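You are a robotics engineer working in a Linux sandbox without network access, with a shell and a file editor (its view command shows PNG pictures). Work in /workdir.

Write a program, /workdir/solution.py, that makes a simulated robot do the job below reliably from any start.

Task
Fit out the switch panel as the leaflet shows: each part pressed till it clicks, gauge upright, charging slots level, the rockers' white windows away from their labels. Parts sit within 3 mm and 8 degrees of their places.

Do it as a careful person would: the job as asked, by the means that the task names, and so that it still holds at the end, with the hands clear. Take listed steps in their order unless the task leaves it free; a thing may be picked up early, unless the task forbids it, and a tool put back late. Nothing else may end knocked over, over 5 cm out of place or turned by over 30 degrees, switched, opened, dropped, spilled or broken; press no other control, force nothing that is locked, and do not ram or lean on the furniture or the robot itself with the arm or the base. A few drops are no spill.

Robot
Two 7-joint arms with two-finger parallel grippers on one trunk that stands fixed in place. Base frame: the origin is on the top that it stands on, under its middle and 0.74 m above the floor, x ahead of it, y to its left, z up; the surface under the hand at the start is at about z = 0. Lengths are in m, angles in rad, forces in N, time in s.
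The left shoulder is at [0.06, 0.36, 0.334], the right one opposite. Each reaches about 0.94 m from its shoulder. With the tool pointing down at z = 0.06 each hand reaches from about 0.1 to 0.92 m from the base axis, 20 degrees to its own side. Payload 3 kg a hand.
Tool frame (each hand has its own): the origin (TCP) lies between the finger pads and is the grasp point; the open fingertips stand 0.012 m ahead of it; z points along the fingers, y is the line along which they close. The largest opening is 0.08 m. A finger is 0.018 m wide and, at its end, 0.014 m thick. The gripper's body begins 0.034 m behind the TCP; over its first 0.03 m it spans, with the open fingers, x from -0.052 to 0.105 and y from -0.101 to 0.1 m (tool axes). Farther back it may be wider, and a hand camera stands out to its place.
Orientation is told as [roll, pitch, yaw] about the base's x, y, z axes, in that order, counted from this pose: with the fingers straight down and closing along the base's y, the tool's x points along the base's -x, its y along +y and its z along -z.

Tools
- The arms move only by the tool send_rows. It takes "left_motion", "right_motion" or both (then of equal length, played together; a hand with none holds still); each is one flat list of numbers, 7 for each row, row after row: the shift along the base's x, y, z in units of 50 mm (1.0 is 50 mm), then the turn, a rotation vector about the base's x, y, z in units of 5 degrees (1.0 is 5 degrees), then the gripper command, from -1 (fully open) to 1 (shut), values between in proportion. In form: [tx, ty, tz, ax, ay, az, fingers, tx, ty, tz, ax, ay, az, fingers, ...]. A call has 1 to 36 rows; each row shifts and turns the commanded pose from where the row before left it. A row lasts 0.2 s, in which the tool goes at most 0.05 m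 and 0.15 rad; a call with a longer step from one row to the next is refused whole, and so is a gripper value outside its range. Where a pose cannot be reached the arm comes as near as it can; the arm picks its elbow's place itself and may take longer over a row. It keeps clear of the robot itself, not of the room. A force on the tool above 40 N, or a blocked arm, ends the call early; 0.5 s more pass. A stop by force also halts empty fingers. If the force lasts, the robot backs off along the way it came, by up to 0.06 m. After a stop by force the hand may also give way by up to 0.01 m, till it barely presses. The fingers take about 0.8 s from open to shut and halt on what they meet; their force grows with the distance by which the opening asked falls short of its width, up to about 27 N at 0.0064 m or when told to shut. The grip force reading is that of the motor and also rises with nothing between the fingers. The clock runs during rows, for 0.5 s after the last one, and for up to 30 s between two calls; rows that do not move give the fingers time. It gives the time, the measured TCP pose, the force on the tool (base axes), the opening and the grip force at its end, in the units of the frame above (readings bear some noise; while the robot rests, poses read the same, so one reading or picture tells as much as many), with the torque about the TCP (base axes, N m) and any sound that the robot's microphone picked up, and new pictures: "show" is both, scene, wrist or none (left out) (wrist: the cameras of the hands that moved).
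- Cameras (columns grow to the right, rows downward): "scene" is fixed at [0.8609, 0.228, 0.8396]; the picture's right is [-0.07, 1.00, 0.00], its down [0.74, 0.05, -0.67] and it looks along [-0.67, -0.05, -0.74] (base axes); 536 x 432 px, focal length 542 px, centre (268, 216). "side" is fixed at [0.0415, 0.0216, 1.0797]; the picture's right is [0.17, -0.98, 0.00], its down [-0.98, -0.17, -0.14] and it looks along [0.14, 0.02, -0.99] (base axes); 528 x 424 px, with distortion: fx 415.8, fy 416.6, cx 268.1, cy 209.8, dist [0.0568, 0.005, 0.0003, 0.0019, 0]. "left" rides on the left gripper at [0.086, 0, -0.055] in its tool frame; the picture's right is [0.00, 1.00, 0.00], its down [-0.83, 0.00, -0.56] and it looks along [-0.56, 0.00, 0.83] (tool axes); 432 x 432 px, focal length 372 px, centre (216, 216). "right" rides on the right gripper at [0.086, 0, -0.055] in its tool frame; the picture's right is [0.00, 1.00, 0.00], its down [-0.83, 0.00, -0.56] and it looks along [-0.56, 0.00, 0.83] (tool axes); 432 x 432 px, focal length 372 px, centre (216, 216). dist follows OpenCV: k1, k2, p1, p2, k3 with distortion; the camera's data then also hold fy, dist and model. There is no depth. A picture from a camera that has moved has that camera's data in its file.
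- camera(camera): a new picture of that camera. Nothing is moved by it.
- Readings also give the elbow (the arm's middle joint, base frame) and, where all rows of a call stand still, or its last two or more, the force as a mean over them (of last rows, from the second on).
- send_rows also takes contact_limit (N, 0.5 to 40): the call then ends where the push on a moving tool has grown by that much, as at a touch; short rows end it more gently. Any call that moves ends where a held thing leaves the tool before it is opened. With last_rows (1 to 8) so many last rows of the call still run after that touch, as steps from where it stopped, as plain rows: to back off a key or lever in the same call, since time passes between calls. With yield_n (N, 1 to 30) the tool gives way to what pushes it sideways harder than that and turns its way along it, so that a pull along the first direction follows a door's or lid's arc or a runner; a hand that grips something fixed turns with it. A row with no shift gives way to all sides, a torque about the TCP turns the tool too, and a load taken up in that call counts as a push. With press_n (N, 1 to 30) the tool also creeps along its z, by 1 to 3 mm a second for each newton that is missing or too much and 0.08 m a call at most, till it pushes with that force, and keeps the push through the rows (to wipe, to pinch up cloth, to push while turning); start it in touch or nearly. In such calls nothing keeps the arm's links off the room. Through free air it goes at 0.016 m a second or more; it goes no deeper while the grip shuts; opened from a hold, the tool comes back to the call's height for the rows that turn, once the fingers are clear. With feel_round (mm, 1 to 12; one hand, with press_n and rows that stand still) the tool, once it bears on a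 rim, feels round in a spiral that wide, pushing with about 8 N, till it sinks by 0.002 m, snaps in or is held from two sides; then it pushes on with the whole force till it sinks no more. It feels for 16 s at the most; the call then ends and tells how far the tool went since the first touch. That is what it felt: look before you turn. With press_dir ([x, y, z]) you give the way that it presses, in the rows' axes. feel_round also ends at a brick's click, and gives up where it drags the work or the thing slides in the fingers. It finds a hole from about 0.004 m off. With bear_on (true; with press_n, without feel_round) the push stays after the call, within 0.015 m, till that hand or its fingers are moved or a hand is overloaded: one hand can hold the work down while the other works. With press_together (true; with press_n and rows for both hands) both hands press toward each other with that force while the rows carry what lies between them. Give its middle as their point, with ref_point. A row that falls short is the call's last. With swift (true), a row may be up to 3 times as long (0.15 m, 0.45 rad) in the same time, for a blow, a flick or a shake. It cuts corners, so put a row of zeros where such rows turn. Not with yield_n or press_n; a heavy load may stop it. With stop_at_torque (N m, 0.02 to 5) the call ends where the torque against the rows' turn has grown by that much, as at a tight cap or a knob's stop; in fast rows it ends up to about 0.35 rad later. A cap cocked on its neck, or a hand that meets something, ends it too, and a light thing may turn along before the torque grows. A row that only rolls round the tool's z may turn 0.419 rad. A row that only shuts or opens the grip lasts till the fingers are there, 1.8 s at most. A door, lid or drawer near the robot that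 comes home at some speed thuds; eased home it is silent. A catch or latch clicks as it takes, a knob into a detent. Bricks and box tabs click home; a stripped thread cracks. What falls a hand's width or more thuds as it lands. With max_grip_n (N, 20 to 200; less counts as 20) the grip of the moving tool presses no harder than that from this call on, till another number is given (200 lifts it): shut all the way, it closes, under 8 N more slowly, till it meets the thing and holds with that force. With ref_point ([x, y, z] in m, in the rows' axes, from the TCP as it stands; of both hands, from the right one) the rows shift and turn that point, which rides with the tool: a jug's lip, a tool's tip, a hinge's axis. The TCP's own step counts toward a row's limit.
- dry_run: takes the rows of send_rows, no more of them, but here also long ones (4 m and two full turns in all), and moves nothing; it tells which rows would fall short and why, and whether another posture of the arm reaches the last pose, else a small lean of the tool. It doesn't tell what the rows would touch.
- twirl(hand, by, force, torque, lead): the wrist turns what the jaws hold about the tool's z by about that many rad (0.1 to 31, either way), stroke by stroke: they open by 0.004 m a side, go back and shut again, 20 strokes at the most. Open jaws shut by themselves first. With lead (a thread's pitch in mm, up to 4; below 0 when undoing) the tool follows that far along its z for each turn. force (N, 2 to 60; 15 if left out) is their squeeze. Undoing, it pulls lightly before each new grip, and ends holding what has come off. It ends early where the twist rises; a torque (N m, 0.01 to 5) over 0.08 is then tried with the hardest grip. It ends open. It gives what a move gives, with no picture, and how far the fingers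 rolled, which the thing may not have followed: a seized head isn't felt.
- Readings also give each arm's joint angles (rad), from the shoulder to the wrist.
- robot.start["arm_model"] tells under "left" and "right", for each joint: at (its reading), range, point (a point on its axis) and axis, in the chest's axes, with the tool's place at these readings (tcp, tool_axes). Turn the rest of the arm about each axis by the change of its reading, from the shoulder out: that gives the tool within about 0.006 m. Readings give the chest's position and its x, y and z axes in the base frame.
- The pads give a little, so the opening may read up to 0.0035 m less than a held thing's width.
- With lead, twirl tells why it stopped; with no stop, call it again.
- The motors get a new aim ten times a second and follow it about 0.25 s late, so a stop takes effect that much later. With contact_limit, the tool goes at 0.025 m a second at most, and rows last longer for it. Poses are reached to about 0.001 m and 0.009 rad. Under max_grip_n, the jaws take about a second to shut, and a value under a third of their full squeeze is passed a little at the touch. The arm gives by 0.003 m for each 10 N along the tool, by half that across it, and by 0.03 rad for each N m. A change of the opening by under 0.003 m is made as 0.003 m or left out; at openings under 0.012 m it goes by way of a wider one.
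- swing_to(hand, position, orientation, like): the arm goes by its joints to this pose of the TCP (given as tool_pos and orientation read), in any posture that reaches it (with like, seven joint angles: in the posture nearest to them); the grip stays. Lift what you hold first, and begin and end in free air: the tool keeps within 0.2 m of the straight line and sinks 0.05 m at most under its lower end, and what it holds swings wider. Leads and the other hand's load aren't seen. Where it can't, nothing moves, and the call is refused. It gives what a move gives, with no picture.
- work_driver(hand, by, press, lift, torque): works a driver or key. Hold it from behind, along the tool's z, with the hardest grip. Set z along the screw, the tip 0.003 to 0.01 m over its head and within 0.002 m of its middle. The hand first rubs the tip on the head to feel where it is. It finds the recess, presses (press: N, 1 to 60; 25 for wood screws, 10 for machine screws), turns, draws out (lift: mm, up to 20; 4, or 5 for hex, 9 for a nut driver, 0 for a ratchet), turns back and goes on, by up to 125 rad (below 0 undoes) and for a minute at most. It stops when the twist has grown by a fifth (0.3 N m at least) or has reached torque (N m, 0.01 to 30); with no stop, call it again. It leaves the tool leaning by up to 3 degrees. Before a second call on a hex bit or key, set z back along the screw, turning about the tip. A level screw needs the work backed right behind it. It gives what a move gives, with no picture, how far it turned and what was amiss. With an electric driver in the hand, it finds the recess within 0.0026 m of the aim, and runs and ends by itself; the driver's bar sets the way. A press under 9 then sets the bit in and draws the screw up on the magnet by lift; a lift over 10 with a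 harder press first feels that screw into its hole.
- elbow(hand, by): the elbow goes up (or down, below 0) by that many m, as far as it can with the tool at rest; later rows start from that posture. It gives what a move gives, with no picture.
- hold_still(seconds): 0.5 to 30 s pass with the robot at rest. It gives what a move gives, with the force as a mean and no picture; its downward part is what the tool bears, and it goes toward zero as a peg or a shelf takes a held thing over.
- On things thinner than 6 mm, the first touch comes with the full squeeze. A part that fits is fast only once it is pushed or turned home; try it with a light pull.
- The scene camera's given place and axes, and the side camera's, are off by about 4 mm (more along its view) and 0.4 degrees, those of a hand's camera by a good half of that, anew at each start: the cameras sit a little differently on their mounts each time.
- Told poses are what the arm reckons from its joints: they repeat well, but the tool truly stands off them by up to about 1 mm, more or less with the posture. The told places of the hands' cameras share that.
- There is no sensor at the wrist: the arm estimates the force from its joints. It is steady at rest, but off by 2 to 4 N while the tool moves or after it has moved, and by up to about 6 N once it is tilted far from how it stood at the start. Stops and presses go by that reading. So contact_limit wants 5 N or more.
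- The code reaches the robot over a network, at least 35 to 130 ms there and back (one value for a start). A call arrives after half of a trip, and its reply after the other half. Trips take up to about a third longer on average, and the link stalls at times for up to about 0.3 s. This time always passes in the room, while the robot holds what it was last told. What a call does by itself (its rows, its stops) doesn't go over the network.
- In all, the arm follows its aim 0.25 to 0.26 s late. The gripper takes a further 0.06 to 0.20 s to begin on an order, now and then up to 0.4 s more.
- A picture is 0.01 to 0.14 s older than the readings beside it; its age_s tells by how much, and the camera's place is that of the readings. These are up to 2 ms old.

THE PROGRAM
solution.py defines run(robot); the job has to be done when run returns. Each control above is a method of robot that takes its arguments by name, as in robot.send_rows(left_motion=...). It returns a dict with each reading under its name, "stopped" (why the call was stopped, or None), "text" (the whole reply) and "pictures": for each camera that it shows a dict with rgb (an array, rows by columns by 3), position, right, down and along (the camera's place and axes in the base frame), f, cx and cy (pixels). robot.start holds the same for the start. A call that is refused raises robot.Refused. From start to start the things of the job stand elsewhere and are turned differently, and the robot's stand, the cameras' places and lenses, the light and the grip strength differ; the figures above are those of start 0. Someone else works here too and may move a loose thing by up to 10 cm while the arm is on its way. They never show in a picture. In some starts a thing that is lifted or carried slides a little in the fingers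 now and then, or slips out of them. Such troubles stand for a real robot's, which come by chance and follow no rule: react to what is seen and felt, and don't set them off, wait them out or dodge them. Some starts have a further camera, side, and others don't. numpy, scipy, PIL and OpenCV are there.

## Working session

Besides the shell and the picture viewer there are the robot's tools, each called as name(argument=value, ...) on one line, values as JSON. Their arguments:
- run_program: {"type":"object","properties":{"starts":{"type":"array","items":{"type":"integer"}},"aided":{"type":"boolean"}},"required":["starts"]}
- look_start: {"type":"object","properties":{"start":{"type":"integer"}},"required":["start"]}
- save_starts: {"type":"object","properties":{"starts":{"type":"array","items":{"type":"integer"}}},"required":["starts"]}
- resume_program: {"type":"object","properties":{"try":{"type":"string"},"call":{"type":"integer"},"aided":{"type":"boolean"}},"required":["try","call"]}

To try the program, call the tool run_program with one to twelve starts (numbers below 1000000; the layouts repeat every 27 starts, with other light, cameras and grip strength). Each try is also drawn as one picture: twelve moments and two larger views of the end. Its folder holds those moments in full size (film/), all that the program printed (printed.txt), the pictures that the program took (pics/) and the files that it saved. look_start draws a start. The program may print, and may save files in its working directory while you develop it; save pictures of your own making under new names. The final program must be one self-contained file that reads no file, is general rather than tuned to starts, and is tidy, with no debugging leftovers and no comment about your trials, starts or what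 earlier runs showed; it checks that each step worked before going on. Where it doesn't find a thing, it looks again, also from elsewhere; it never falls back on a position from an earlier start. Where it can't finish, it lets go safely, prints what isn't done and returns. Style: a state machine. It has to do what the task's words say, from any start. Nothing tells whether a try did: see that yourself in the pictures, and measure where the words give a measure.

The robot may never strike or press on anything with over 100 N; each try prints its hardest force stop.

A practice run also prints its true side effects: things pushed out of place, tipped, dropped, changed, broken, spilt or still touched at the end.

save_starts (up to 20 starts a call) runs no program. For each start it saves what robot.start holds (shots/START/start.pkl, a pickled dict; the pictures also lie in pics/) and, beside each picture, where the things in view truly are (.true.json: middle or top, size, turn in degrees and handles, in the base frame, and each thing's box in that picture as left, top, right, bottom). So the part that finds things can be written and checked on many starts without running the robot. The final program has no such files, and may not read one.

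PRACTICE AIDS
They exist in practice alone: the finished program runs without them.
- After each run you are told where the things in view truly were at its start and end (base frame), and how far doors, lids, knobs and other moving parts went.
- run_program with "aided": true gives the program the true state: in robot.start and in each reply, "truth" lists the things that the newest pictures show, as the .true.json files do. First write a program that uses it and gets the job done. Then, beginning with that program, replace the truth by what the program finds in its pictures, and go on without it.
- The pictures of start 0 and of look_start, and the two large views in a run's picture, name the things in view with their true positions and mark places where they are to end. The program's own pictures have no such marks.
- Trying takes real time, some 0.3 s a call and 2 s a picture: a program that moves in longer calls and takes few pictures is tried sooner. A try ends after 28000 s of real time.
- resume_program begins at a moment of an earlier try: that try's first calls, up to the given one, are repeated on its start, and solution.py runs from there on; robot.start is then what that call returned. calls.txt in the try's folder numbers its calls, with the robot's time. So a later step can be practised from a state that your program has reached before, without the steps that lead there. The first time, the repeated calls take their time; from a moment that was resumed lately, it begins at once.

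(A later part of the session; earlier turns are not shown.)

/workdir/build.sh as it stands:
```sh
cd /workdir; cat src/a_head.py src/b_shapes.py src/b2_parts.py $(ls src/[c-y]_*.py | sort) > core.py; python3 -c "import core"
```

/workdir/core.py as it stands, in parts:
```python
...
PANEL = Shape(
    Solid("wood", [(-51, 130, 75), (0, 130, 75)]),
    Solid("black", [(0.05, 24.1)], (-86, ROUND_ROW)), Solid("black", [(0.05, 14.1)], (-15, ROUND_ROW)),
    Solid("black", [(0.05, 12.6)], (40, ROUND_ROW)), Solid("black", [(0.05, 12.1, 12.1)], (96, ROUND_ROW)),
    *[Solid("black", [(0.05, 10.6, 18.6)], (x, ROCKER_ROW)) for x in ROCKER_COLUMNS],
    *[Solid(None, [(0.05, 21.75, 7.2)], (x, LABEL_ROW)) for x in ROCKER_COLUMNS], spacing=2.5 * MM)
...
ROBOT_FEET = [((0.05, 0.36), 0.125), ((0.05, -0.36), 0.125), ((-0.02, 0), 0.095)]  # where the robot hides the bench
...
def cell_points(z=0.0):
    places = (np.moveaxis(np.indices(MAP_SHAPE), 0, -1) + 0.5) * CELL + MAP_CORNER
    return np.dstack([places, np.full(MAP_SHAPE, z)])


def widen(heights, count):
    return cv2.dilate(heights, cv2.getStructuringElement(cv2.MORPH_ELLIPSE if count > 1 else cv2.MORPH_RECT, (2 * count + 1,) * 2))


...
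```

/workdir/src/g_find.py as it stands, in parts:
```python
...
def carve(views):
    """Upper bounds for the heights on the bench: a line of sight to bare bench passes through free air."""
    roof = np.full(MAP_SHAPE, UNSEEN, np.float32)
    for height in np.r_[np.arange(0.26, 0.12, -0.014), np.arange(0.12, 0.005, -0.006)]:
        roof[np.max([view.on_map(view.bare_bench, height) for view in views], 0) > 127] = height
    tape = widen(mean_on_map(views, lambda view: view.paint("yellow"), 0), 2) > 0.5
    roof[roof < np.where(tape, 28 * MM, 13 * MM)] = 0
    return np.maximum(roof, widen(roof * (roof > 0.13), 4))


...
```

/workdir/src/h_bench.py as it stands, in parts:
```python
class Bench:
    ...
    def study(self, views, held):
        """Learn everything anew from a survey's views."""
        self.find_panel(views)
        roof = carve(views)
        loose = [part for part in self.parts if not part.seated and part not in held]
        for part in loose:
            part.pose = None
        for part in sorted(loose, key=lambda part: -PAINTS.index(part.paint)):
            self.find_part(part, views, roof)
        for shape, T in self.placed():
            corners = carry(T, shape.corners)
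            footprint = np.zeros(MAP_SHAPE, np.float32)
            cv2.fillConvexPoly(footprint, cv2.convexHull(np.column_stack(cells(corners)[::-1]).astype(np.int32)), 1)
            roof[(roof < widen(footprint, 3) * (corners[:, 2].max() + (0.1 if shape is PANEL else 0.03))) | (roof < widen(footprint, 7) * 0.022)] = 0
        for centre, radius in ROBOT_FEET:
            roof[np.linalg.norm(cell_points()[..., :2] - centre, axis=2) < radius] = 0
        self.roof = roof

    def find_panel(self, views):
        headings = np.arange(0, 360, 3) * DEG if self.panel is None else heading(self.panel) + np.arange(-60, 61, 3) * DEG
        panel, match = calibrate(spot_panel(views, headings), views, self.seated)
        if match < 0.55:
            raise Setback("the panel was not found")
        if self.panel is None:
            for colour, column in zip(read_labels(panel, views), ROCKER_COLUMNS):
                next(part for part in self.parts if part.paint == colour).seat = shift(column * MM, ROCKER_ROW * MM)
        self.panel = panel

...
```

View /workdir/v/a.png

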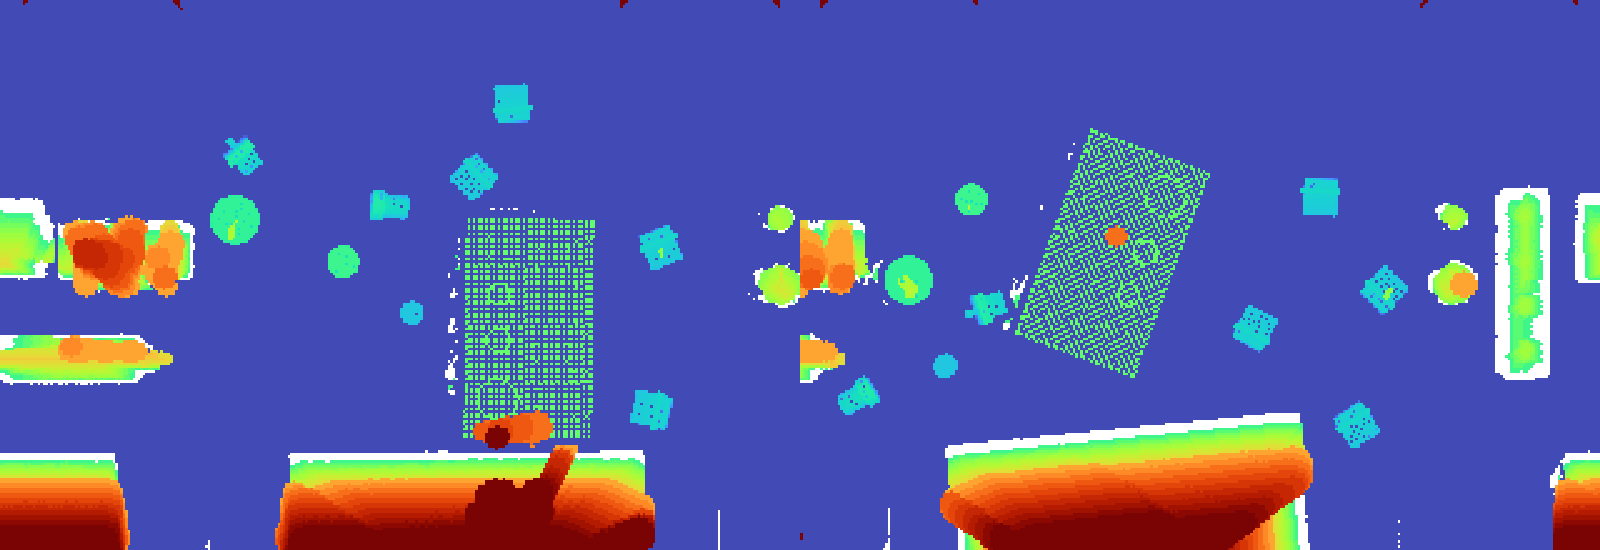

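```bash
cd /workdir && python3 - <<'E'
p='/workdir/src/g_find.py'; s=open(p).read()
s=s.replace("    return np.maximum(roof, widen(roof * (roof > 0.13), 4))\n","    return roof\n")
open(p,'w').write(s)
p='/workdir/src/h_bench.py'; s=open(p).read()
a=s.index("            roof[(roof < widen(footprint, 3)"); b=s.index("    def find_panel")
s=s[:a]+'''            top = corners[:, 2].max()
            for cells_round, height in (1, 1), (3, top + 0.03), (7, 0.022), (10 if shape is PANEL else 0, 0.03):
                roof[roof < widen(footprint, cells_round) * height] = 0
        for centre, radius in ROBOT_FEET:
            roof[np.linalg.norm(cell_points()[..., :2] - centre, axis=2) < radius] = 0
        self.roof = np.maximum(roof, widen(roof * (roof > 0.17), 4))

'''+s[b:]
open(p,'w').write(s)
E
sh build.sh; cp solution.py survey_prog.py; rm -f v/bench*.pkl
```

```text
(no output)
```

run_program(starts=[41,42,43,44,45,46,47,48,49,50,51,53], aided=true)

```text
start 41: the program ran to its end; ended at 80 s after 51 calls; force stops 0; side effects: none; picture: runs/014_start41/film.png
truly, at the start (base frame, m): switch panel middle [0.27, -0.015, 0.026], turned -90.0 degrees; battery gauge middle [0.118, -0.08, 0.02], turned -32.0 degrees; charging outlet middle [0.331, -0.206, 0.021], turned -98.0 degrees; power outlet middle [0.193, -0.219, 0.015], turned 32.0 degrees; dimmer unit middle [0.184, -0.308, 0.016], turned 2.0 degrees; dimmer knob middle [0.364, -0.306, 0.01], turned 127.0 degrees; yellow rocker switch middle [0.416, 0.315, 0.012], turned 72.0 degrees; blue rocker switch middle [0.364, 0.194, 0.012], turned 158.0 degrees; green rocker switch middle [0.141, 0.232, 0.012], turned -165.0 degrees; red rocker switch middle [0.402, 0.091, 0.012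], turned -159.0 degrees; leaflet middle [0.57, -0.04, 0.133], turned -95.0 degrees; red hose tail middle [0.381, 0.44, 0.031], turned -90.0 degrees; rack upright middle [0.267, -0.378, 0.058], turned -90.0 degrees; strainer bowl middle [0.3, 0.355, 0.028], turned -90.0 degrees; yellow hose tail middle [0.327, 0.44, 0.031], turned -90.0 degrees; rack back board middle [0.39, -0.495, 0.049], turned -90.0 degrees
truly, at the end (base frame, m): switch panel middle [0.27, -0.015, 0.026], turned -90.0 degrees; battery gauge middle [0.118, -0.08, 0.02], turned -32.0 degrees; charging outlet middle [0.331, -0.206, 0.021], turned -98.0 degrees; power outlet middle [0.193, -0.219, 0.015], turned 32.0 degrees; dimmer unit middle [0.184, -0.308, 0.016], turned 2.0 degrees; dimmer knob middle [0.364, -0.306, 0.01], turned 127.0 degrees; yellow rocker switch middle [0.416, 0.315, 0.012], turned 72.0 degrees; blue rocker switch middle [0.364, 0.194, 0.012], turned 158.0 degrees; green rocker switch middle [0.141, 0.232, 0.012], turned -165.0 degrees; red rocker switch middle [0.402, 0.091, 0.012], turned -159.0 degrees
qerr [ 0.18 -0.01 -0.19  0.    0.01 -0.01 -0.01]
qerr [-0.25  0.01  0.26 -0.   -0.01  0.01  0.01]
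qerr [ 0.12  0.   -0.11 -0.   -0.01  0.    0.01]
qerr [ 0.17 -0.01 -0.18  0.    0.01 -0.01 -0.01]
qerr [ 0.1   0.   -0.1  -0.   -0.01  0.    0.01]
76.5635449886322

start 42: the program ran to its end; ended at 80 s after 51 calls; force stops 0; side effects: none; picture: runs/014_start42/film.png
truly, at the start (base frame, m): switch panel middle [0.204, -0.018, 0.026], turned 177.0 degrees; battery gauge middle [0.147, -0.232, 0.02], turned -4.0 degrees; charging outlet middle [0.324, -0.16, 0.021], turned -15.0 degrees; power outlet middle [0.41, -0.22, 0.015], turned 64.0 degrees; dimmer unit middle [0.239, -0.308, 0.016], turned -78.0 degrees; dimmer knob middle [0.433, -0.097, 0.01], turned -170.0 degrees; yellow rocker switch middle [0.267, 0.163, 0.012], turned 157.0 degrees; blue rocker switch middle [0.11, 0.198, 0.012], turned -75.0 degrees; green rocker switch middle [0.117, 0.121, 0.012], turned 68.0 degrees; red rocker switch middle [0.313, 0.277, 0.012], turned 97.0 degrees; leaflet middle [0.591, -0.003, 0.133], turned -89.0 degrees; rack back board middle [0.39, -0.495, 0.049], turned -90.0 degrees; back board holder middle [0.39, -0.495, 0.012], turned -90.0 degrees; rack upright middle [0.267, -0.378, 0.058], turned -90.0 degrees; rack upright middle [0.267, -0.43, 0.058], turned -90.0 degrees; rack upright middle [0.267, -0.482, 0.058], turned -90.0 degrees
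truly, at the end (base frame, m): switch panel middle [0.204, -0.018, 0.026], turned 177.0 degrees; battery gauge middle [0.147, -0.232, 0.02], turned -4.0 degrees; charging outlet middle [0.324, -0.16, 0.021], turned -15.0 degrees; power outlet middle [0.41, -0.22, 0.015], turned 64.0 degrees; dimmer unit middle [0.239, -0.308, 0.016], turned -78.0 degrees; dimmer knob middle [0.433, -0.097, 0.01], turned -170.0 degrees; yellow rocker switch middle [0.267, 0.163, 0.012], turned 157.0 degrees; blue rocker switch middle [0.11, 0.198, 0.012], turned -75.0 degrees; green rocker switch middle [0.117, 0.121, 0.012], turned 68.0 degrees; red rocker switch middle [0.313, 0.277, 0.012], turned 97.0 degrees
truly, parts that move: heat gun switch turns from -24 (shut) to 24 (open) degrees: -24 at the start, -24 to -24 on the way, -24 at the end; multimeter dial turns from 0 (shut) to 120 (open) degrees: -0 at the start, -0 to -0 on the way, -0 at the end
qerr [ 0.2  -0.01 -0.21  0.    0.02 -0.01 -0.01]
qerr [ 0.12 -0.   -0.11  0.   -0.01 -0.    0.01]
qerr [ 0.19 -0.01 -0.2   0.    0.01 -0.01 -0.01]
qerr [-0.21  0.    0.21 -0.   -0.01  0.01  0.  ]
85.25389766693115

start 43: the program ran to its end; ended at 79 s after 51 calls; force stops 0; side effects: none; picture: runs/014_start43/film.png
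truly, at the start (base frame, m): switch panel middle [0.283, -0.059, 0.026], turned -90.0 degrees; battery gauge middle [0.417, -0.083, 0.02], turned -111.0 degrees; charging outlet middle [0.101, -0.098, 0.021], turned -131.0 degrees; power outlet middle [0.17, -0.264, 0.015], turned -118.0 degrees; dimmer unit middle [0.242, -0.304, 0.016], turned 164.0 degrees; dimmer knob middle [0.412, -0.254, 0.01], turned 3.0 degrees; yellow rocker switch middle [0.418, 0.289, 0.012], turned 57.0 degrees; blue rocker switch middle [0.371, 0.143, 0.012], turned -1.0 degrees; green rocker switch middle [0.278, 0.288, 0.012], turned 173.0 degrees; red rocker switch middle [0.404, 0.016, 0.012], turned -112.0 degrees; leaflet middle [0.572, -0.12, 0.133], turned -91.0 degrees; heat gun switch middle [0.867, -0.124, 0.219], turned to -24.0 degrees (shut -24.0, open 24.0); bench rag middle [0.9, -0.258, 0.162], its own corners [[0.999, -0.288, 0.161], [0.999, -0.288, 0.163], [0.803, -0.286, 0.163], [0.801, -0.286, 0.161]], 66% lying open; rack back board middle [0.39, -0.495, 0.049], turned -90.0 degrees; back board holder middle [0.39, -0.495, 0.012], turned -90.0 degrees; heat gun middle [0.892, -0.057, 0.193], turned 82.0 degrees
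truly, at the end (base frame, m): switch panel middle [0.283, -0.059, 0.026], turned -90.0 degrees; battery gauge middle [0.417, -0.083, 0.02], turned -111.0 degrees; charging outlet middle [0.101, -0.098, 0.021], turned -131.0 degrees; power outlet middle [0.17, -0.264, 0.015], turned -118.0 degrees; dimmer unit middle [0.242, -0.304, 0.016], turned 164.0 degrees; dimmer knob middle [0.412, -0.254, 0.01], turned 3.0 degrees; yellow rocker switch middle [0.418, 0.289, 0.012], turned 57.0 degrees; blue rocker switch middle [0.371, 0.143, 0.012], turned -1.0 degrees; green rocker switch middle [0.278, 0.288, 0.012], turned 173.0 degrees; red rocker switch middle [0.404, 0.016, 0.012], turned -112.0 degrees
truly, parts that move: heat gun switch turns from -24 (shut) to 24 (open) degrees: -24 at the start, -24 to -24 on the way, -24 at the end
qerr [ 0.17 -0.01 -0.19  0.    0.02 -0.01 -0.01]
qerr [-0.14  0.    0.15 -0.   -0.01  0.    0.01]
qerr [ 0.1   0.   -0.1  -0.   -0.01  0.    0.01]
qerr [ 0.2  -0.01 -0.2  -0.    0.02 -0.   -0.02]
qerr [-0.2   0.    0.21  0.   -0.01  0.    0.01]
qerr [ 0.1  -0.   -0.1   0.   -0.01  0.    0.01]
80.04645228385925

start 44: the program ran to its end; ended at 77 s after 51 calls; force stops 0; side effects: none; picture: runs/014_start44/film.png
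truly, at the start (base frame, m): switch panel middle [0.27, 0.085, 0.026], turned -90.0 degrees; battery gauge middle [0.102, -0.053, 0.02], turned -172.0 degrees; charging outlet middle [0.387, 0.217, 0.021], turned -13.0 degrees; power outlet middle [0.366, -0.119, 0.015], turned 6.0 degrees; dimmer unit middle [0.133, -0.177, 0.016], turned 2.0 degrees; dimmer knob middle [0.344, -0.236, 0.01], turned 45.0 degrees; yellow rocker switch middle [0.198, 0.262, 0.012], turned -60.0 degrees; blue rocker switch middle [0.114, 0.069, 0.012], turned 128.0 degrees; green rocker switch middle [0.105, 0.216, 0.012], turned 85.0 degrees; red rocker switch middle [0.299, 0.321, 0.012], turned 143.0 degrees; leaflet middle [0.562, 0.032, 0.133], turned -80.0 degrees; red hose tail middle [0.381, 0.54, 0.031], turned -90.0 degrees; yellow hose tail middle [0.327, 0.54, 0.031], turned -90.0 degrees; strainer bowl middle [0.3, 0.455, 0.028], turned -90.0 degrees; blue hose tail middle [0.273, 0.54, 0.031], turned -90.0 degrees; hose tail holder middle [0.3, 0.54, 0.01], turned -90.0 degrees
truly, at the end (base frame, m): switch panel middle [0.27, 0.085, 0.026], turned -90.0 degrees; battery gauge middle [0.102, -0.053, 0.02], turned -172.0 degrees; charging outlet middle [0.387, 0.217, 0.021], turned -13.0 degrees; power outlet middle [0.366, -0.119, 0.015], turned 6.0 degrees; dimmer unit middle [0.133, -0.177, 0.016], turned 2.0 degrees; dimmer knob middle [0.344, -0.236, 0.01], turned 45.0 degrees; yellow rocker switch middle [0.198, 0.262, 0.012], turned -60.0 degrees; blue rocker switch middle [0.114, 0.069, 0.012], turned 128.0 degrees; green rocker switch middle [0.105, 0.216, 0.012], turned 85.0 degrees; red rocker switch middle [0.299, 0.321, 0.012], turned 143.0 degrees
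qerr [ 0.19 -0.01 -0.2   0.    0.02 -0.01 -0.02]
qerr [-0.13 -0.    0.13  0.   -0.01 -0.    0.01]
qerr [ 0.11  0.   -0.1  -0.   -0.01 -0.    0.01]
qerr [ 0.19 -0.01 -0.2  -0.    0.01 -0.01 -0.01]
qerr [ 0.11 -0.   -0.1   0.   -0.01 -0.    0.01]
79.71833348274231

start 45: the program ran to its end; ended at 79 s after 51 calls; force stops 0; side effects: none; picture: runs/014_start45/film.png
truly, at the start (base frame, m): switch panel middle [0.2, -0.031, 0.026], turned 2.0 degrees; battery gauge middle [0.249, -0.226, 0.02], turned 37.0 degrees; charging outlet middle [0.414, -0.084, 0.021], turned 48.0 degrees; power outlet middle [0.124, -0.197, 0.015], turned -154.0 degrees; dimmer unit middle [0.445, -0.287, 0.016], turned -73.0 degrees; dimmer knob middle [0.237, -0.321, 0.01], turned 70.0 degrees; yellow rocker switch middle [0.229, 0.105, 0.012], turned -76.0 degrees; blue rocker switch middle [0.21, 0.266, 0.012], turned 177.0 degrees; green rocker switch middle [0.319, 0.203, 0.012], turned 148.0 degrees; red rocker switch middle [0.133, 0.218, 0.012], turned 8.0 degrees; multimeter middle [0.93, 0.19, 0.177], turned 90.0 degrees; leaflet middle [0.578, 0.043, 0.133], turned -86.0 degrees; multimeter dial middle [0.955, 0.19, 0.205], turned to -0.0 degrees (shut 0.0, open 120.0); heat gun middle [0.892, -0.057, 0.193], turned 82.0 degrees; rack back board middle [0.39, -0.495, 0.049], turned -90.0 degrees; red hose tail middle [0.381, 0.44, 0.031], turned -90.0 degrees
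truly, at the end (base frame, m): switch panel middle [0.2, -0.031, 0.026], turned 2.0 degrees; battery gauge middle [0.249, -0.226, 0.02], turned 37.0 degrees; charging outlet middle [0.414, -0.084, 0.021], turned 48.0 degrees; power outlet middle [0.124, -0.197, 0.015], turned -154.0 degrees; dimmer unit middle [0.445, -0.287, 0.016], turned -73.0 degrees; dimmer knob middle [0.237, -0.321, 0.01], turned 70.0 degrees; yellow rocker switch middle [0.229, 0.105, 0.012], turned -76.0 degrees; blue rocker switch middle [0.21, 0.266, 0.012], turned 177.0 degrees; green rocker switch middle [0.319, 0.203, 0.012], turned 148.0 degrees; red rocker switch middle [0.133, 0.218, 0.012], turned 8.0 degrees
truly, parts that move: multimeter dial turns from 0 (shut) to 120 (open) degrees: -0 at the start, -0 to -0 on the way, -0 at the end
qerr [ 0.21 -0.01 -0.22 -0.    0.01 -0.   -0.  ]
qerr [ 0.19 -0.01 -0.19 -0.    0.01 -0.   -0.  ]
qerr [-0.12  0.    0.12 -0.   -0.01  0.    0.  ]
75.76868867874146

start 46: the program ran to its end; ended at 82 s after 52 calls; force stops 0; side effects: none; picture: runs/014_start46/film.png
truly, at the start (base frame, m): switch panel middle [0.24, 0.039, 0.026], turned 12.0 degrees; battery gauge middle [0.091, -0.123, 0.02], turned -109.0 degrees; charging outlet middle [0.356, -0.164, 0.021], turned 6.0 degrees; power outlet middle [0.281, -0.112, 0.015], turned 129.0 degrees; dimmer unit middle [0.187, -0.228, 0.016], turned 168.0 degrees; dimmer knob middle [0.224, -0.295, 0.01], turned -101.0 degrees; yellow rocker switch middle [0.264, 0.21, 0.012], turned 112.0 degrees; blue rocker switch middle [0.38, 0.186, 0.012], turned -54.0 degrees; green rocker switch middle [0.106, 0.184, 0.012], turned 166.0 degrees; red rocker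 switch middle [0.427, -0.071, 0.012], turned -53.0 degrees; leaflet middle [0.572, 0.06, 0.133], turned -89.0 degrees; multimeter middle [0.93, 0.19, 0.177], turned 90.0 degrees; multimeter dial middle [0.955, 0.19, 0.205], turned to 0.0 degrees (shut 0.0, open 120.0); label printer middle [0.93, 0.453, 0.18], turned 90.0 degrees; rack upright middle [0.267, -0.378, 0.058], turned -90.0 degrees; red hose tail middle [0.381, 0.44, 0.031], turned -90.0 degrees
truly, at the end (base frame, m): switch panel middle [0.24, 0.039, 0.026], turned 12.0 degrees; battery gauge middle [0.091, -0.123, 0.02], turned -109.0 degrees; charging outlet middle [0.356, -0.164, 0.021], turned 6.0 degrees; power outlet middle [0.281, -0.112, 0.015], turned 129.0 degrees; dimmer unit middle [0.187, -0.228, 0.016], turned 168.0 degrees; dimmer knob middle [0.224, -0.295, 0.01], turned -101.0 degrees; yellow rocker switch middle [0.264, 0.21, 0.012], turned 112.0 degrees; blue rocker switch middle [0.38, 0.186, 0.012], turned -54.0 degrees; green rocker switch middle [0.106, 0.184, 0.012], turned 166.0 degrees; red rocker switch middle [0.427, -0.071, 0.012], turned -53.0 degrees
truly, parts that move: multimeter dial turns from 0 (shut) to 120 (open) degrees: 0 at the start, 0 to 0 on the way, 0 at the end
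qerr [ 0.21 -0.01 -0.22 -0.    0.02 -0.   -0.01]
qerr [-0.24  0.01  0.25 -0.   -0.02  0.01  0.01]
qerr [ 0.15  0.   -0.14  0.   -0.01  0.    0.01]
qerr [ 0.19 -0.01 -0.2   0.    0.02 -0.01 -0.01]
qerr [-0.1   0.    0.11 -0.   -0.01  0.    0.  ]
65.87388205528259

start 47: the program ran to its end; ended at 76 s after 50 calls; force stops 0; side effects: none; picture: runs/014_start47/film.png
truly, at the start (base frame, m): switch panel middle [0.349, -0.092, 0.026], turned -1.0 degrees; battery gauge middle [0.126, -0.055, 0.02], turned 136.0 degrees; charging outlet middle [0.355, -0.309, 0.021], turned -44.0 degrees; power outlet middle [0.239, -0.214, 0.015], turned 96.0 degrees; dimmer unit middle [0.403, 0.077, 0.016], turned -95.0 degrees; dimmer knob middle [0.44, -0.312, 0.01], turned -91.0 degrees; yellow rocker switch middle [0.302, 0.134, 0.012], turned -66.0 degrees; blue rocker switch middle [0.292, 0.064, 0.012], turned 91.0 degrees; green rocker switch middle [0.462, 0.271, 0.012], turned -126.0 degrees; red rocker switch middle [0.123, 0.086, 0.012], turned -145.0 degrees; leaflet middle [0.599, -0.015, 0.133], turned -90.0 degrees; rack upright middle [0.267, -0.378, 0.058], turned -90.0 degrees; rack upright middle [0.267, -0.43, 0.058], turned -90.0 degrees; rack back board middle [0.39, -0.495, 0.049], turned -90.0 degrees; label printer middle [0.93, 0.453, 0.18], turned 90.0 degrees; multimeter middle [0.93, 0.19, 0.177], turned 90.0 degrees
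truly, at the end (base frame, m): switch panel middle [0.349, -0.092, 0.026], turned -1.0 degrees; battery gauge middle [0.126, -0.055, 0.02], turned 136.0 degrees; charging outlet middle [0.355, -0.309, 0.021], turned -44.0 degrees; power outlet middle [0.239, -0.214, 0.015], turned 96.0 degrees; dimmer unit middle [0.403, 0.077, 0.016], turned -95.0 degrees; dimmer knob middle [0.44, -0.312, 0.01], turned -91.0 degrees; yellow rocker switch middle [0.302, 0.134, 0.012], turned -66.0 degrees; blue rocker switch middle [0.292, 0.064, 0.012], turned 91.0 degrees; green rocker switch middle [0.462, 0.271, 0.012], turned -126.0 degrees; red rocker switch middle [0.123, 0.086, 0.012], turned -145.0 degrees
truly, parts that move: heat gun switch turns from -24 (shut) to 24 (open) degrees: -24 at the start, -24 to -24 on the way, -24 at the end; crimper release valve turns from 0 (shut) to 90 (open) degrees: 0 at the start, 0 to 0 on the way, 0 at the end
qerr [ 0.19 -0.01 -0.2   0.    0.02 -0.01 -0.01]
qerr [ 0.13 -0.   -0.12  0.   -0.01 -0.    0.01]
qerr [ 0.17 -0.01 -0.18  0.    0.02 -0.01 -0.01]
qerr [-0.11  0.    0.11 -0.   -0.    0.   -0.  ]
qerr [ 0.12  0.   -0.11  0.   -0.   -0.    0.01]
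63.22838377952576

start 48: the program ran to its end; ended at 82 s after 51 calls; force stops 0; side effects: none; picture: runs/014_start48/film.png
truly, at the start (base frame, m): switch panel middle [0.205, -0.016, 0.026], turned -17.0 degrees; battery gauge middle [0.367, -0.214, 0.02], turned 167.0 degrees; charging outlet middle [0.211, -0.167, 0.021], turned 0.0 degrees; power outlet middle [0.417, -0.135, 0.015], turned 91.0 degrees; dimmer unit middle [0.119, -0.235, 0.016], turned -140.0 degrees; dimmer knob middle [0.407, -0.057, 0.01], turned 36.0 degrees; yellow rocker switch middle [0.258, 0.216, 0.012], turned -5.0 degrees; blue rocker switch middle [0.233, 0.139, 0.012], turned -132.0 degrees; green rocker switch middle [0.338, 0.133, 0.012], turned -74.0 degrees; red rocker switch middle [0.395, 0.325, 0.012], turned 63.0 degrees; multimeter middle [0.93, 0.19, 0.177], turned 90.0 degrees; multimeter dial middle [0.955, 0.19, 0.205], turned to -0.0 degrees (shut 0.0, open 120.0); leaflet middle [0.594, 0.0, 0.133], turned -91.0 degrees; rack upright middle [0.267, -0.378, 0.058], turned -90.0 degrees; rack upright middle [0.267, -0.43, 0.058], turned -90.0 degrees; rack back board middle [0.39, -0.495, 0.049], turned -90.0 degrees
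truly, at the end (base frame, m): switch panel middle [0.205, -0.016, 0.026], turned -17.0 degrees; battery gauge middle [0.367, -0.214, 0.02], turned 167.0 degrees; charging outlet middle [0.211, -0.167, 0.021], turned 0.0 degrees; power outlet middle [0.417, -0.135, 0.015], turned 91.0 degrees; dimmer unit middle [0.119, -0.235, 0.016], turned -140.0 degrees; dimmer knob middle [0.407, -0.057, 0.01], turned 36.0 degrees; yellow rocker switch middle [0.258, 0.216, 0.012], turned -5.0 degrees; blue rocker switch middle [0.233, 0.139, 0.012], turned -132.0 degrees; green rocker switch middle [0.338, 0.133, 0.012], turned -74.0 degrees; red rocker switch middle [0.395, 0.325, 0.012], turned 63.0 degrees
truly, parts that move: multimeter dial turns from 0 (shut) to 120 (open) degrees: -0 at the start, -0 to -0 on the way, -0 at the end
qerr [ 0.16 -0.01 -0.16 -0.    0.01 -0.   -0.  ]
qerr [-0.1  0.   0.1 -0.  -0.   0.   0. ]
qerr [ 0.16 -0.01 -0.16 -0.    0.01 -0.   -0.01]
qerr [ 0.11 -0.   -0.11  0.   -0.01 -0.    0.01]
77.90054535865784

start 49: the program ran to its end; ended at 82 s after 51 calls; force stops 0; side effects: none; picture: runs/014_start49/film.png
truly, at the start (base frame, m): switch panel middle [0.27, -0.115, 0.026], turned -90.0 degrees; battery gauge middle [0.295, -0.355, 0.02], turned -146.0 degrees; charging outlet middle [0.119, -0.155, 0.021], turned -145.0 degrees; power outlet middle [0.496, -0.444, 0.015], turned 39.0 degrees; dimmer unit middle [0.39, -0.109, 0.016], turned 156.0 degrees; dimmer knob middle [0.461, -0.355, 0.01], turned 122.0 degrees; yellow rocker switch middle [0.362, 0.067, 0.012], turned 9.0 degrees; blue rocker switch middle [0.236, 0.116, 0.012], turned 79.0 degrees; green rocker switch middle [0.128,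 0.217, 0.012], turned -68.0 degrees; red rocker switch middle [0.425, -0.195, 0.012], turned 118.0 degrees; leaflet middle [0.593, -0.122, 0.133], turned -90.0 degrees; rack upright middle [0.267, -0.478, 0.058], turned -90.0 degrees; red hose tail middle [0.381, 0.34, 0.031], turned -90.0 degrees; rack back board middle [0.39, -0.595, 0.049], turned -90.0 degrees
truly, at the end (base frame, m): switch panel middle [0.27, -0.115, 0.026], turned -90.0 degrees; battery gauge middle [0.295, -0.355, 0.02], turned -146.0 degrees; charging outlet middle [0.119, -0.155, 0.021], turned -145.0 degrees; power outlet middle [0.496, -0.444, 0.015], turned 39.0 degrees; dimmer unit middle [0.39, -0.109, 0.016], turned 156.0 degrees; dimmer knob middle [0.461, -0.355, 0.01], turned 122.0 degrees; yellow rocker switch middle [0.362, 0.067, 0.012], turned 9.0 degrees; blue rocker switch middle [0.236, 0.116, 0.012], turned 79.0 degrees; green rocker switch middle [0.128, 0.217, 0.012], turned -68.0 degrees; red rocker switch middle [0.425, -0.195, 0.012], turned 118.0 degrees
qerr [ 0.21 -0.02 -0.23  0.01  0.02 -0.02 -0.01]
qerr [ 0.19 -0.01 -0.19  0.    0.02 -0.01 -0.01]
qerr [ 0.12  0.   -0.11 -0.   -0.01  0.    0.01]
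68.82239413261414

start 50: the program ran to its end; ended at 77 s after 51 calls; force stops 0; side effects: none; picture: runs/014_start50/film.png
truly, at the start (base frame, m): switch panel middle [0.27, 0.085, 0.026], turned -90.0 degrees; battery gauge middle [0.178, -0.135, 0.02], turned 96.0 degrees; charging outlet middle [0.42, -0.001, 0.021], turned -169.0 degrees; power outlet middle [0.216, -0.21, 0.015], turned -177.0 degrees; dimmer unit middle [0.43, -0.136, 0.016], turned 168.0 degrees; dimmer knob middle [0.457, 0.067, 0.01], turned 76.0 degrees; yellow rocker switch middle [0.398, 0.098, 0.012], turned -83.0 degrees; blue rocker switch middle [0.264, 0.361, 0.012], turned 81.0 degrees; green rocker switch middle [0.414, 0.226, 0.012], turned -24.0 degrees; red rocker switch middle [0.13, -0.017, 0.012], turned 39.0 degrees; leaflet middle [0.591, 0.101, 0.133], turned -90.0 degrees; rack back board middle [0.39, -0.395, 0.049], turned -90.0 degrees; rack upright middle [0.267, -0.278, 0.058], turned -90.0 degrees; red hose tail middle [0.381, 0.54, 0.031], turned -90.0 degrees; back board holder middle [0.39, -0.395, 0.012], turned -90.0 degrees; rack upright middle [0.267, -0.33, 0.058], turned -90.0 degrees
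truly, at the end (base frame, m): switch panel middle [0.27, 0.085, 0.026], turned -90.0 degrees; battery gauge middle [0.178, -0.135, 0.02], turned 96.0 degrees; charging outlet middle [0.42, -0.001, 0.021], turned -169.0 degrees; power outlet middle [0.216, -0.21, 0.015], turned -177.0 degrees; dimmer unit middle [0.43, -0.136, 0.016], turned 168.0 degrees; dimmer knob middle [0.457, 0.067, 0.01], turned 76.0 degrees; yellow rocker switch middle [0.398, 0.098, 0.012], turned -83.0 degrees; blue rocker switch middle [0.264, 0.361, 0.012], turned 81.0 degrees; green rocker switch middle [0.414, 0.226, 0.012], turned -24.0 degrees; red rocker switch middle [0.13, -0.017, 0.012], turned 39.0 degrees
qerr [ 0.2  -0.01 -0.21 -0.    0.02 -0.   -0.01]
qerr [-0.21  0.01  0.22 -0.   -0.01  0.01  0.01]
qerr [ 0.13 -0.   -0.12  0.   -0.01 -0.    0.01]
qerr [ 0.19 -0.01 -0.2  -0.    0.02 -0.   -0.01]
81.54343938827515

start 51: the program ran to its end; ended at 82 s after 52 calls; force stops 0; side effects: none; picture: runs/014_start51/film.png
truly, at the start (base frame, m): switch panel middle [0.242, -0.034, 0.026], turned -173.0 degrees; battery gauge middle [0.038, -0.149, 0.02], turned -70.0 degrees; charging outlet middle [0.257, -0.167, 0.021], turned -54.0 degrees; power outlet middle [0.205, -0.263, 0.015], turned -88.0 degrees; dimmer unit middle [0.444, -0.141, 0.016], turned 36.0 degrees; dimmer knob middle [0.297, -0.286, 0.01], turned -85.0 degrees; yellow rocker switch middle [0.378, 0.153, 0.012], turned -38.0 degrees; blue rocker switch middle [0.429, 0.073, 0.012], turned 69.0 degrees; green rocker switch middle [0.216, 0.102, 0.012], turned -17.0 degrees; red rocker switch middle [0.35, -0.177, 0.012], turned -126.0 degrees; leaflet middle [0.593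, -0.017, 0.133], turned -89.0 degrees; rack upright middle [0.267, -0.428, 0.058], turned -90.0 degrees; rack back board middle [0.39, -0.545, 0.049], turned -90.0 degrees; rack upright middle [0.267, -0.48, 0.058], turned -90.0 degrees; red hose tail middle [0.381, 0.39, 0.031], turned -90.0 degrees; back board holder middle [0.39, -0.545, 0.012], turned -90.0 degrees
truly, at the end (base frame, m): switch panel middle [0.242, -0.034, 0.026], turned -173.0 degrees; battery gauge middle [0.038, -0.149, 0.02], turned -70.0 degrees; charging outlet middle [0.257, -0.167, 0.021], turned -54.0 degrees; power outlet middle [0.205, -0.263, 0.015], turned -88.0 degrees; dimmer unit middle [0.444, -0.141, 0.016], turned 36.0 degrees; dimmer knob middle [0.297, -0.286, 0.01], turned -85.0 degrees; yellow rocker switch middle [0.378, 0.153, 0.012], turned -38.0 degrees; blue rocker switch middle [0.429, 0.073, 0.012], turned 69.0 degrees; green rocker switch middle [0.216, 0.102, 0.012], turned -17.0 degrees; red rocker switch middle [0.35, -0.177, 0.012], turned -126.0 degrees
qerr [ 0.16 -0.01 -0.17  0.    0.01 -0.01 -0.01]
qerr [ 0.11  0.   -0.11 -0.   -0.01  0.    0.01]
qerr [ 0.17 -0.01 -0.18  0.    0.01 -0.   -0.  ]
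qerr [-0.18  0.    0.18 -0.   -0.01  0.    0.  ]
qerr [ 0.11 -0.   -0.11 -0.   -0.01  0.    0.01]
66.33046698570251

start 53: the program ran to its end; ended at 78 s after 51 calls; force stops 0; side effects: none; picture: runs/014_start53/film.png
truly, at the start (base frame, m): switch panel middle [0.175, -0.639, 0.026], turned -4.0 degrees; battery gauge middle [0.186, -0.491, 0.02], turned -67.0 degrees; charging outlet middle [0.49, -0.67, 0.021], turned -58.0 degrees; power outlet middle [0.323, -0.357, 0.015], turned -170.0 degrees; dimmer unit middle [0.359, -0.526, 0.016], turned 29.0 degrees; dimmer knob middle [0.359, -0.616, 0.01], turned -137.0 degrees; yellow rocker switch middle [0.401, -0.353, 0.012], turned -160.0 degrees; green rocker switch middle [0.323, -0.182, 0.012], turned -151.0 degrees; red rocker switch middle [0.204, -0.162, 0.012], turned 4.0 degrees; leaflet middle [0.562, -0.36, 0.133], turned -88.0 degrees; red hose tail middle [0.381, 0.04, 0.031], turned -90.0 degrees; yellow hose tail middle [0.327, 0.04, 0.031], turned -90.0 degrees; strainer bowl middle [0.3, -0.045, 0.028], turned -90.0 degrees; hose tail holder middle [0.3, 0.04, 0.01], turned -90.0 degrees; blue hose tail middle [0.273, 0.04, 0.031], turned -90.0 degrees; rack upright middle [0.267, -0.778, 0.058], turned -90.0 degrees
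truly, at the end (base frame, m): switch panel middle [0.175, -0.639, 0.026], turned -4.0 degrees; battery gauge middle [0.186, -0.491, 0.02], turned -67.0 degrees; charging outlet middle [0.49, -0.67, 0.021], turned -58.0 degrees; power outlet middle [0.323, -0.357, 0.015], turned -170.0 degrees; dimmer unit middle [0.359, -0.526, 0.016], turned 29.0 degrees; dimmer knob middle [0.359, -0.616, 0.01], turned -137.0 degrees; yellow rocker switch middle [0.401, -0.353, 0.012], turned -160.0 degrees; green rocker switch middle [0.323, -0.182, 0.012], turned -151.0 degrees; red rocker switch middle [0.204, -0.162, 0.012], turned 4.0 degrees; rack upright middle [0.267, -0.778, 0.058], turned -90.0 degrees
truly, parts that move: heat gun switch turns from -24 (shut) to 24 (open) degrees: -24 at the start, -24 to -24 on the way, -24 at the end; multimeter dial turns from 0 (shut) to 120 (open) degrees: 0 at the start, 0 to 0 on the way, 0 at the end
qerr [ 0.19 -0.01 -0.2   0.    0.02 -0.01 -0.01]
qerr [-0.27  0.    0.28  0.   -0.01 -0.    0.01]
qerr [ 0.1   0.   -0.1   0.   -0.    0.    0.01]
qerr [ 0.16 -0.01 -0.17  0.    0.01 -0.01 -0.  ]
qerr [ 0.12  0.   -0.11 -0.   -0.01  0.    0.01]
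77.44773626327515
```

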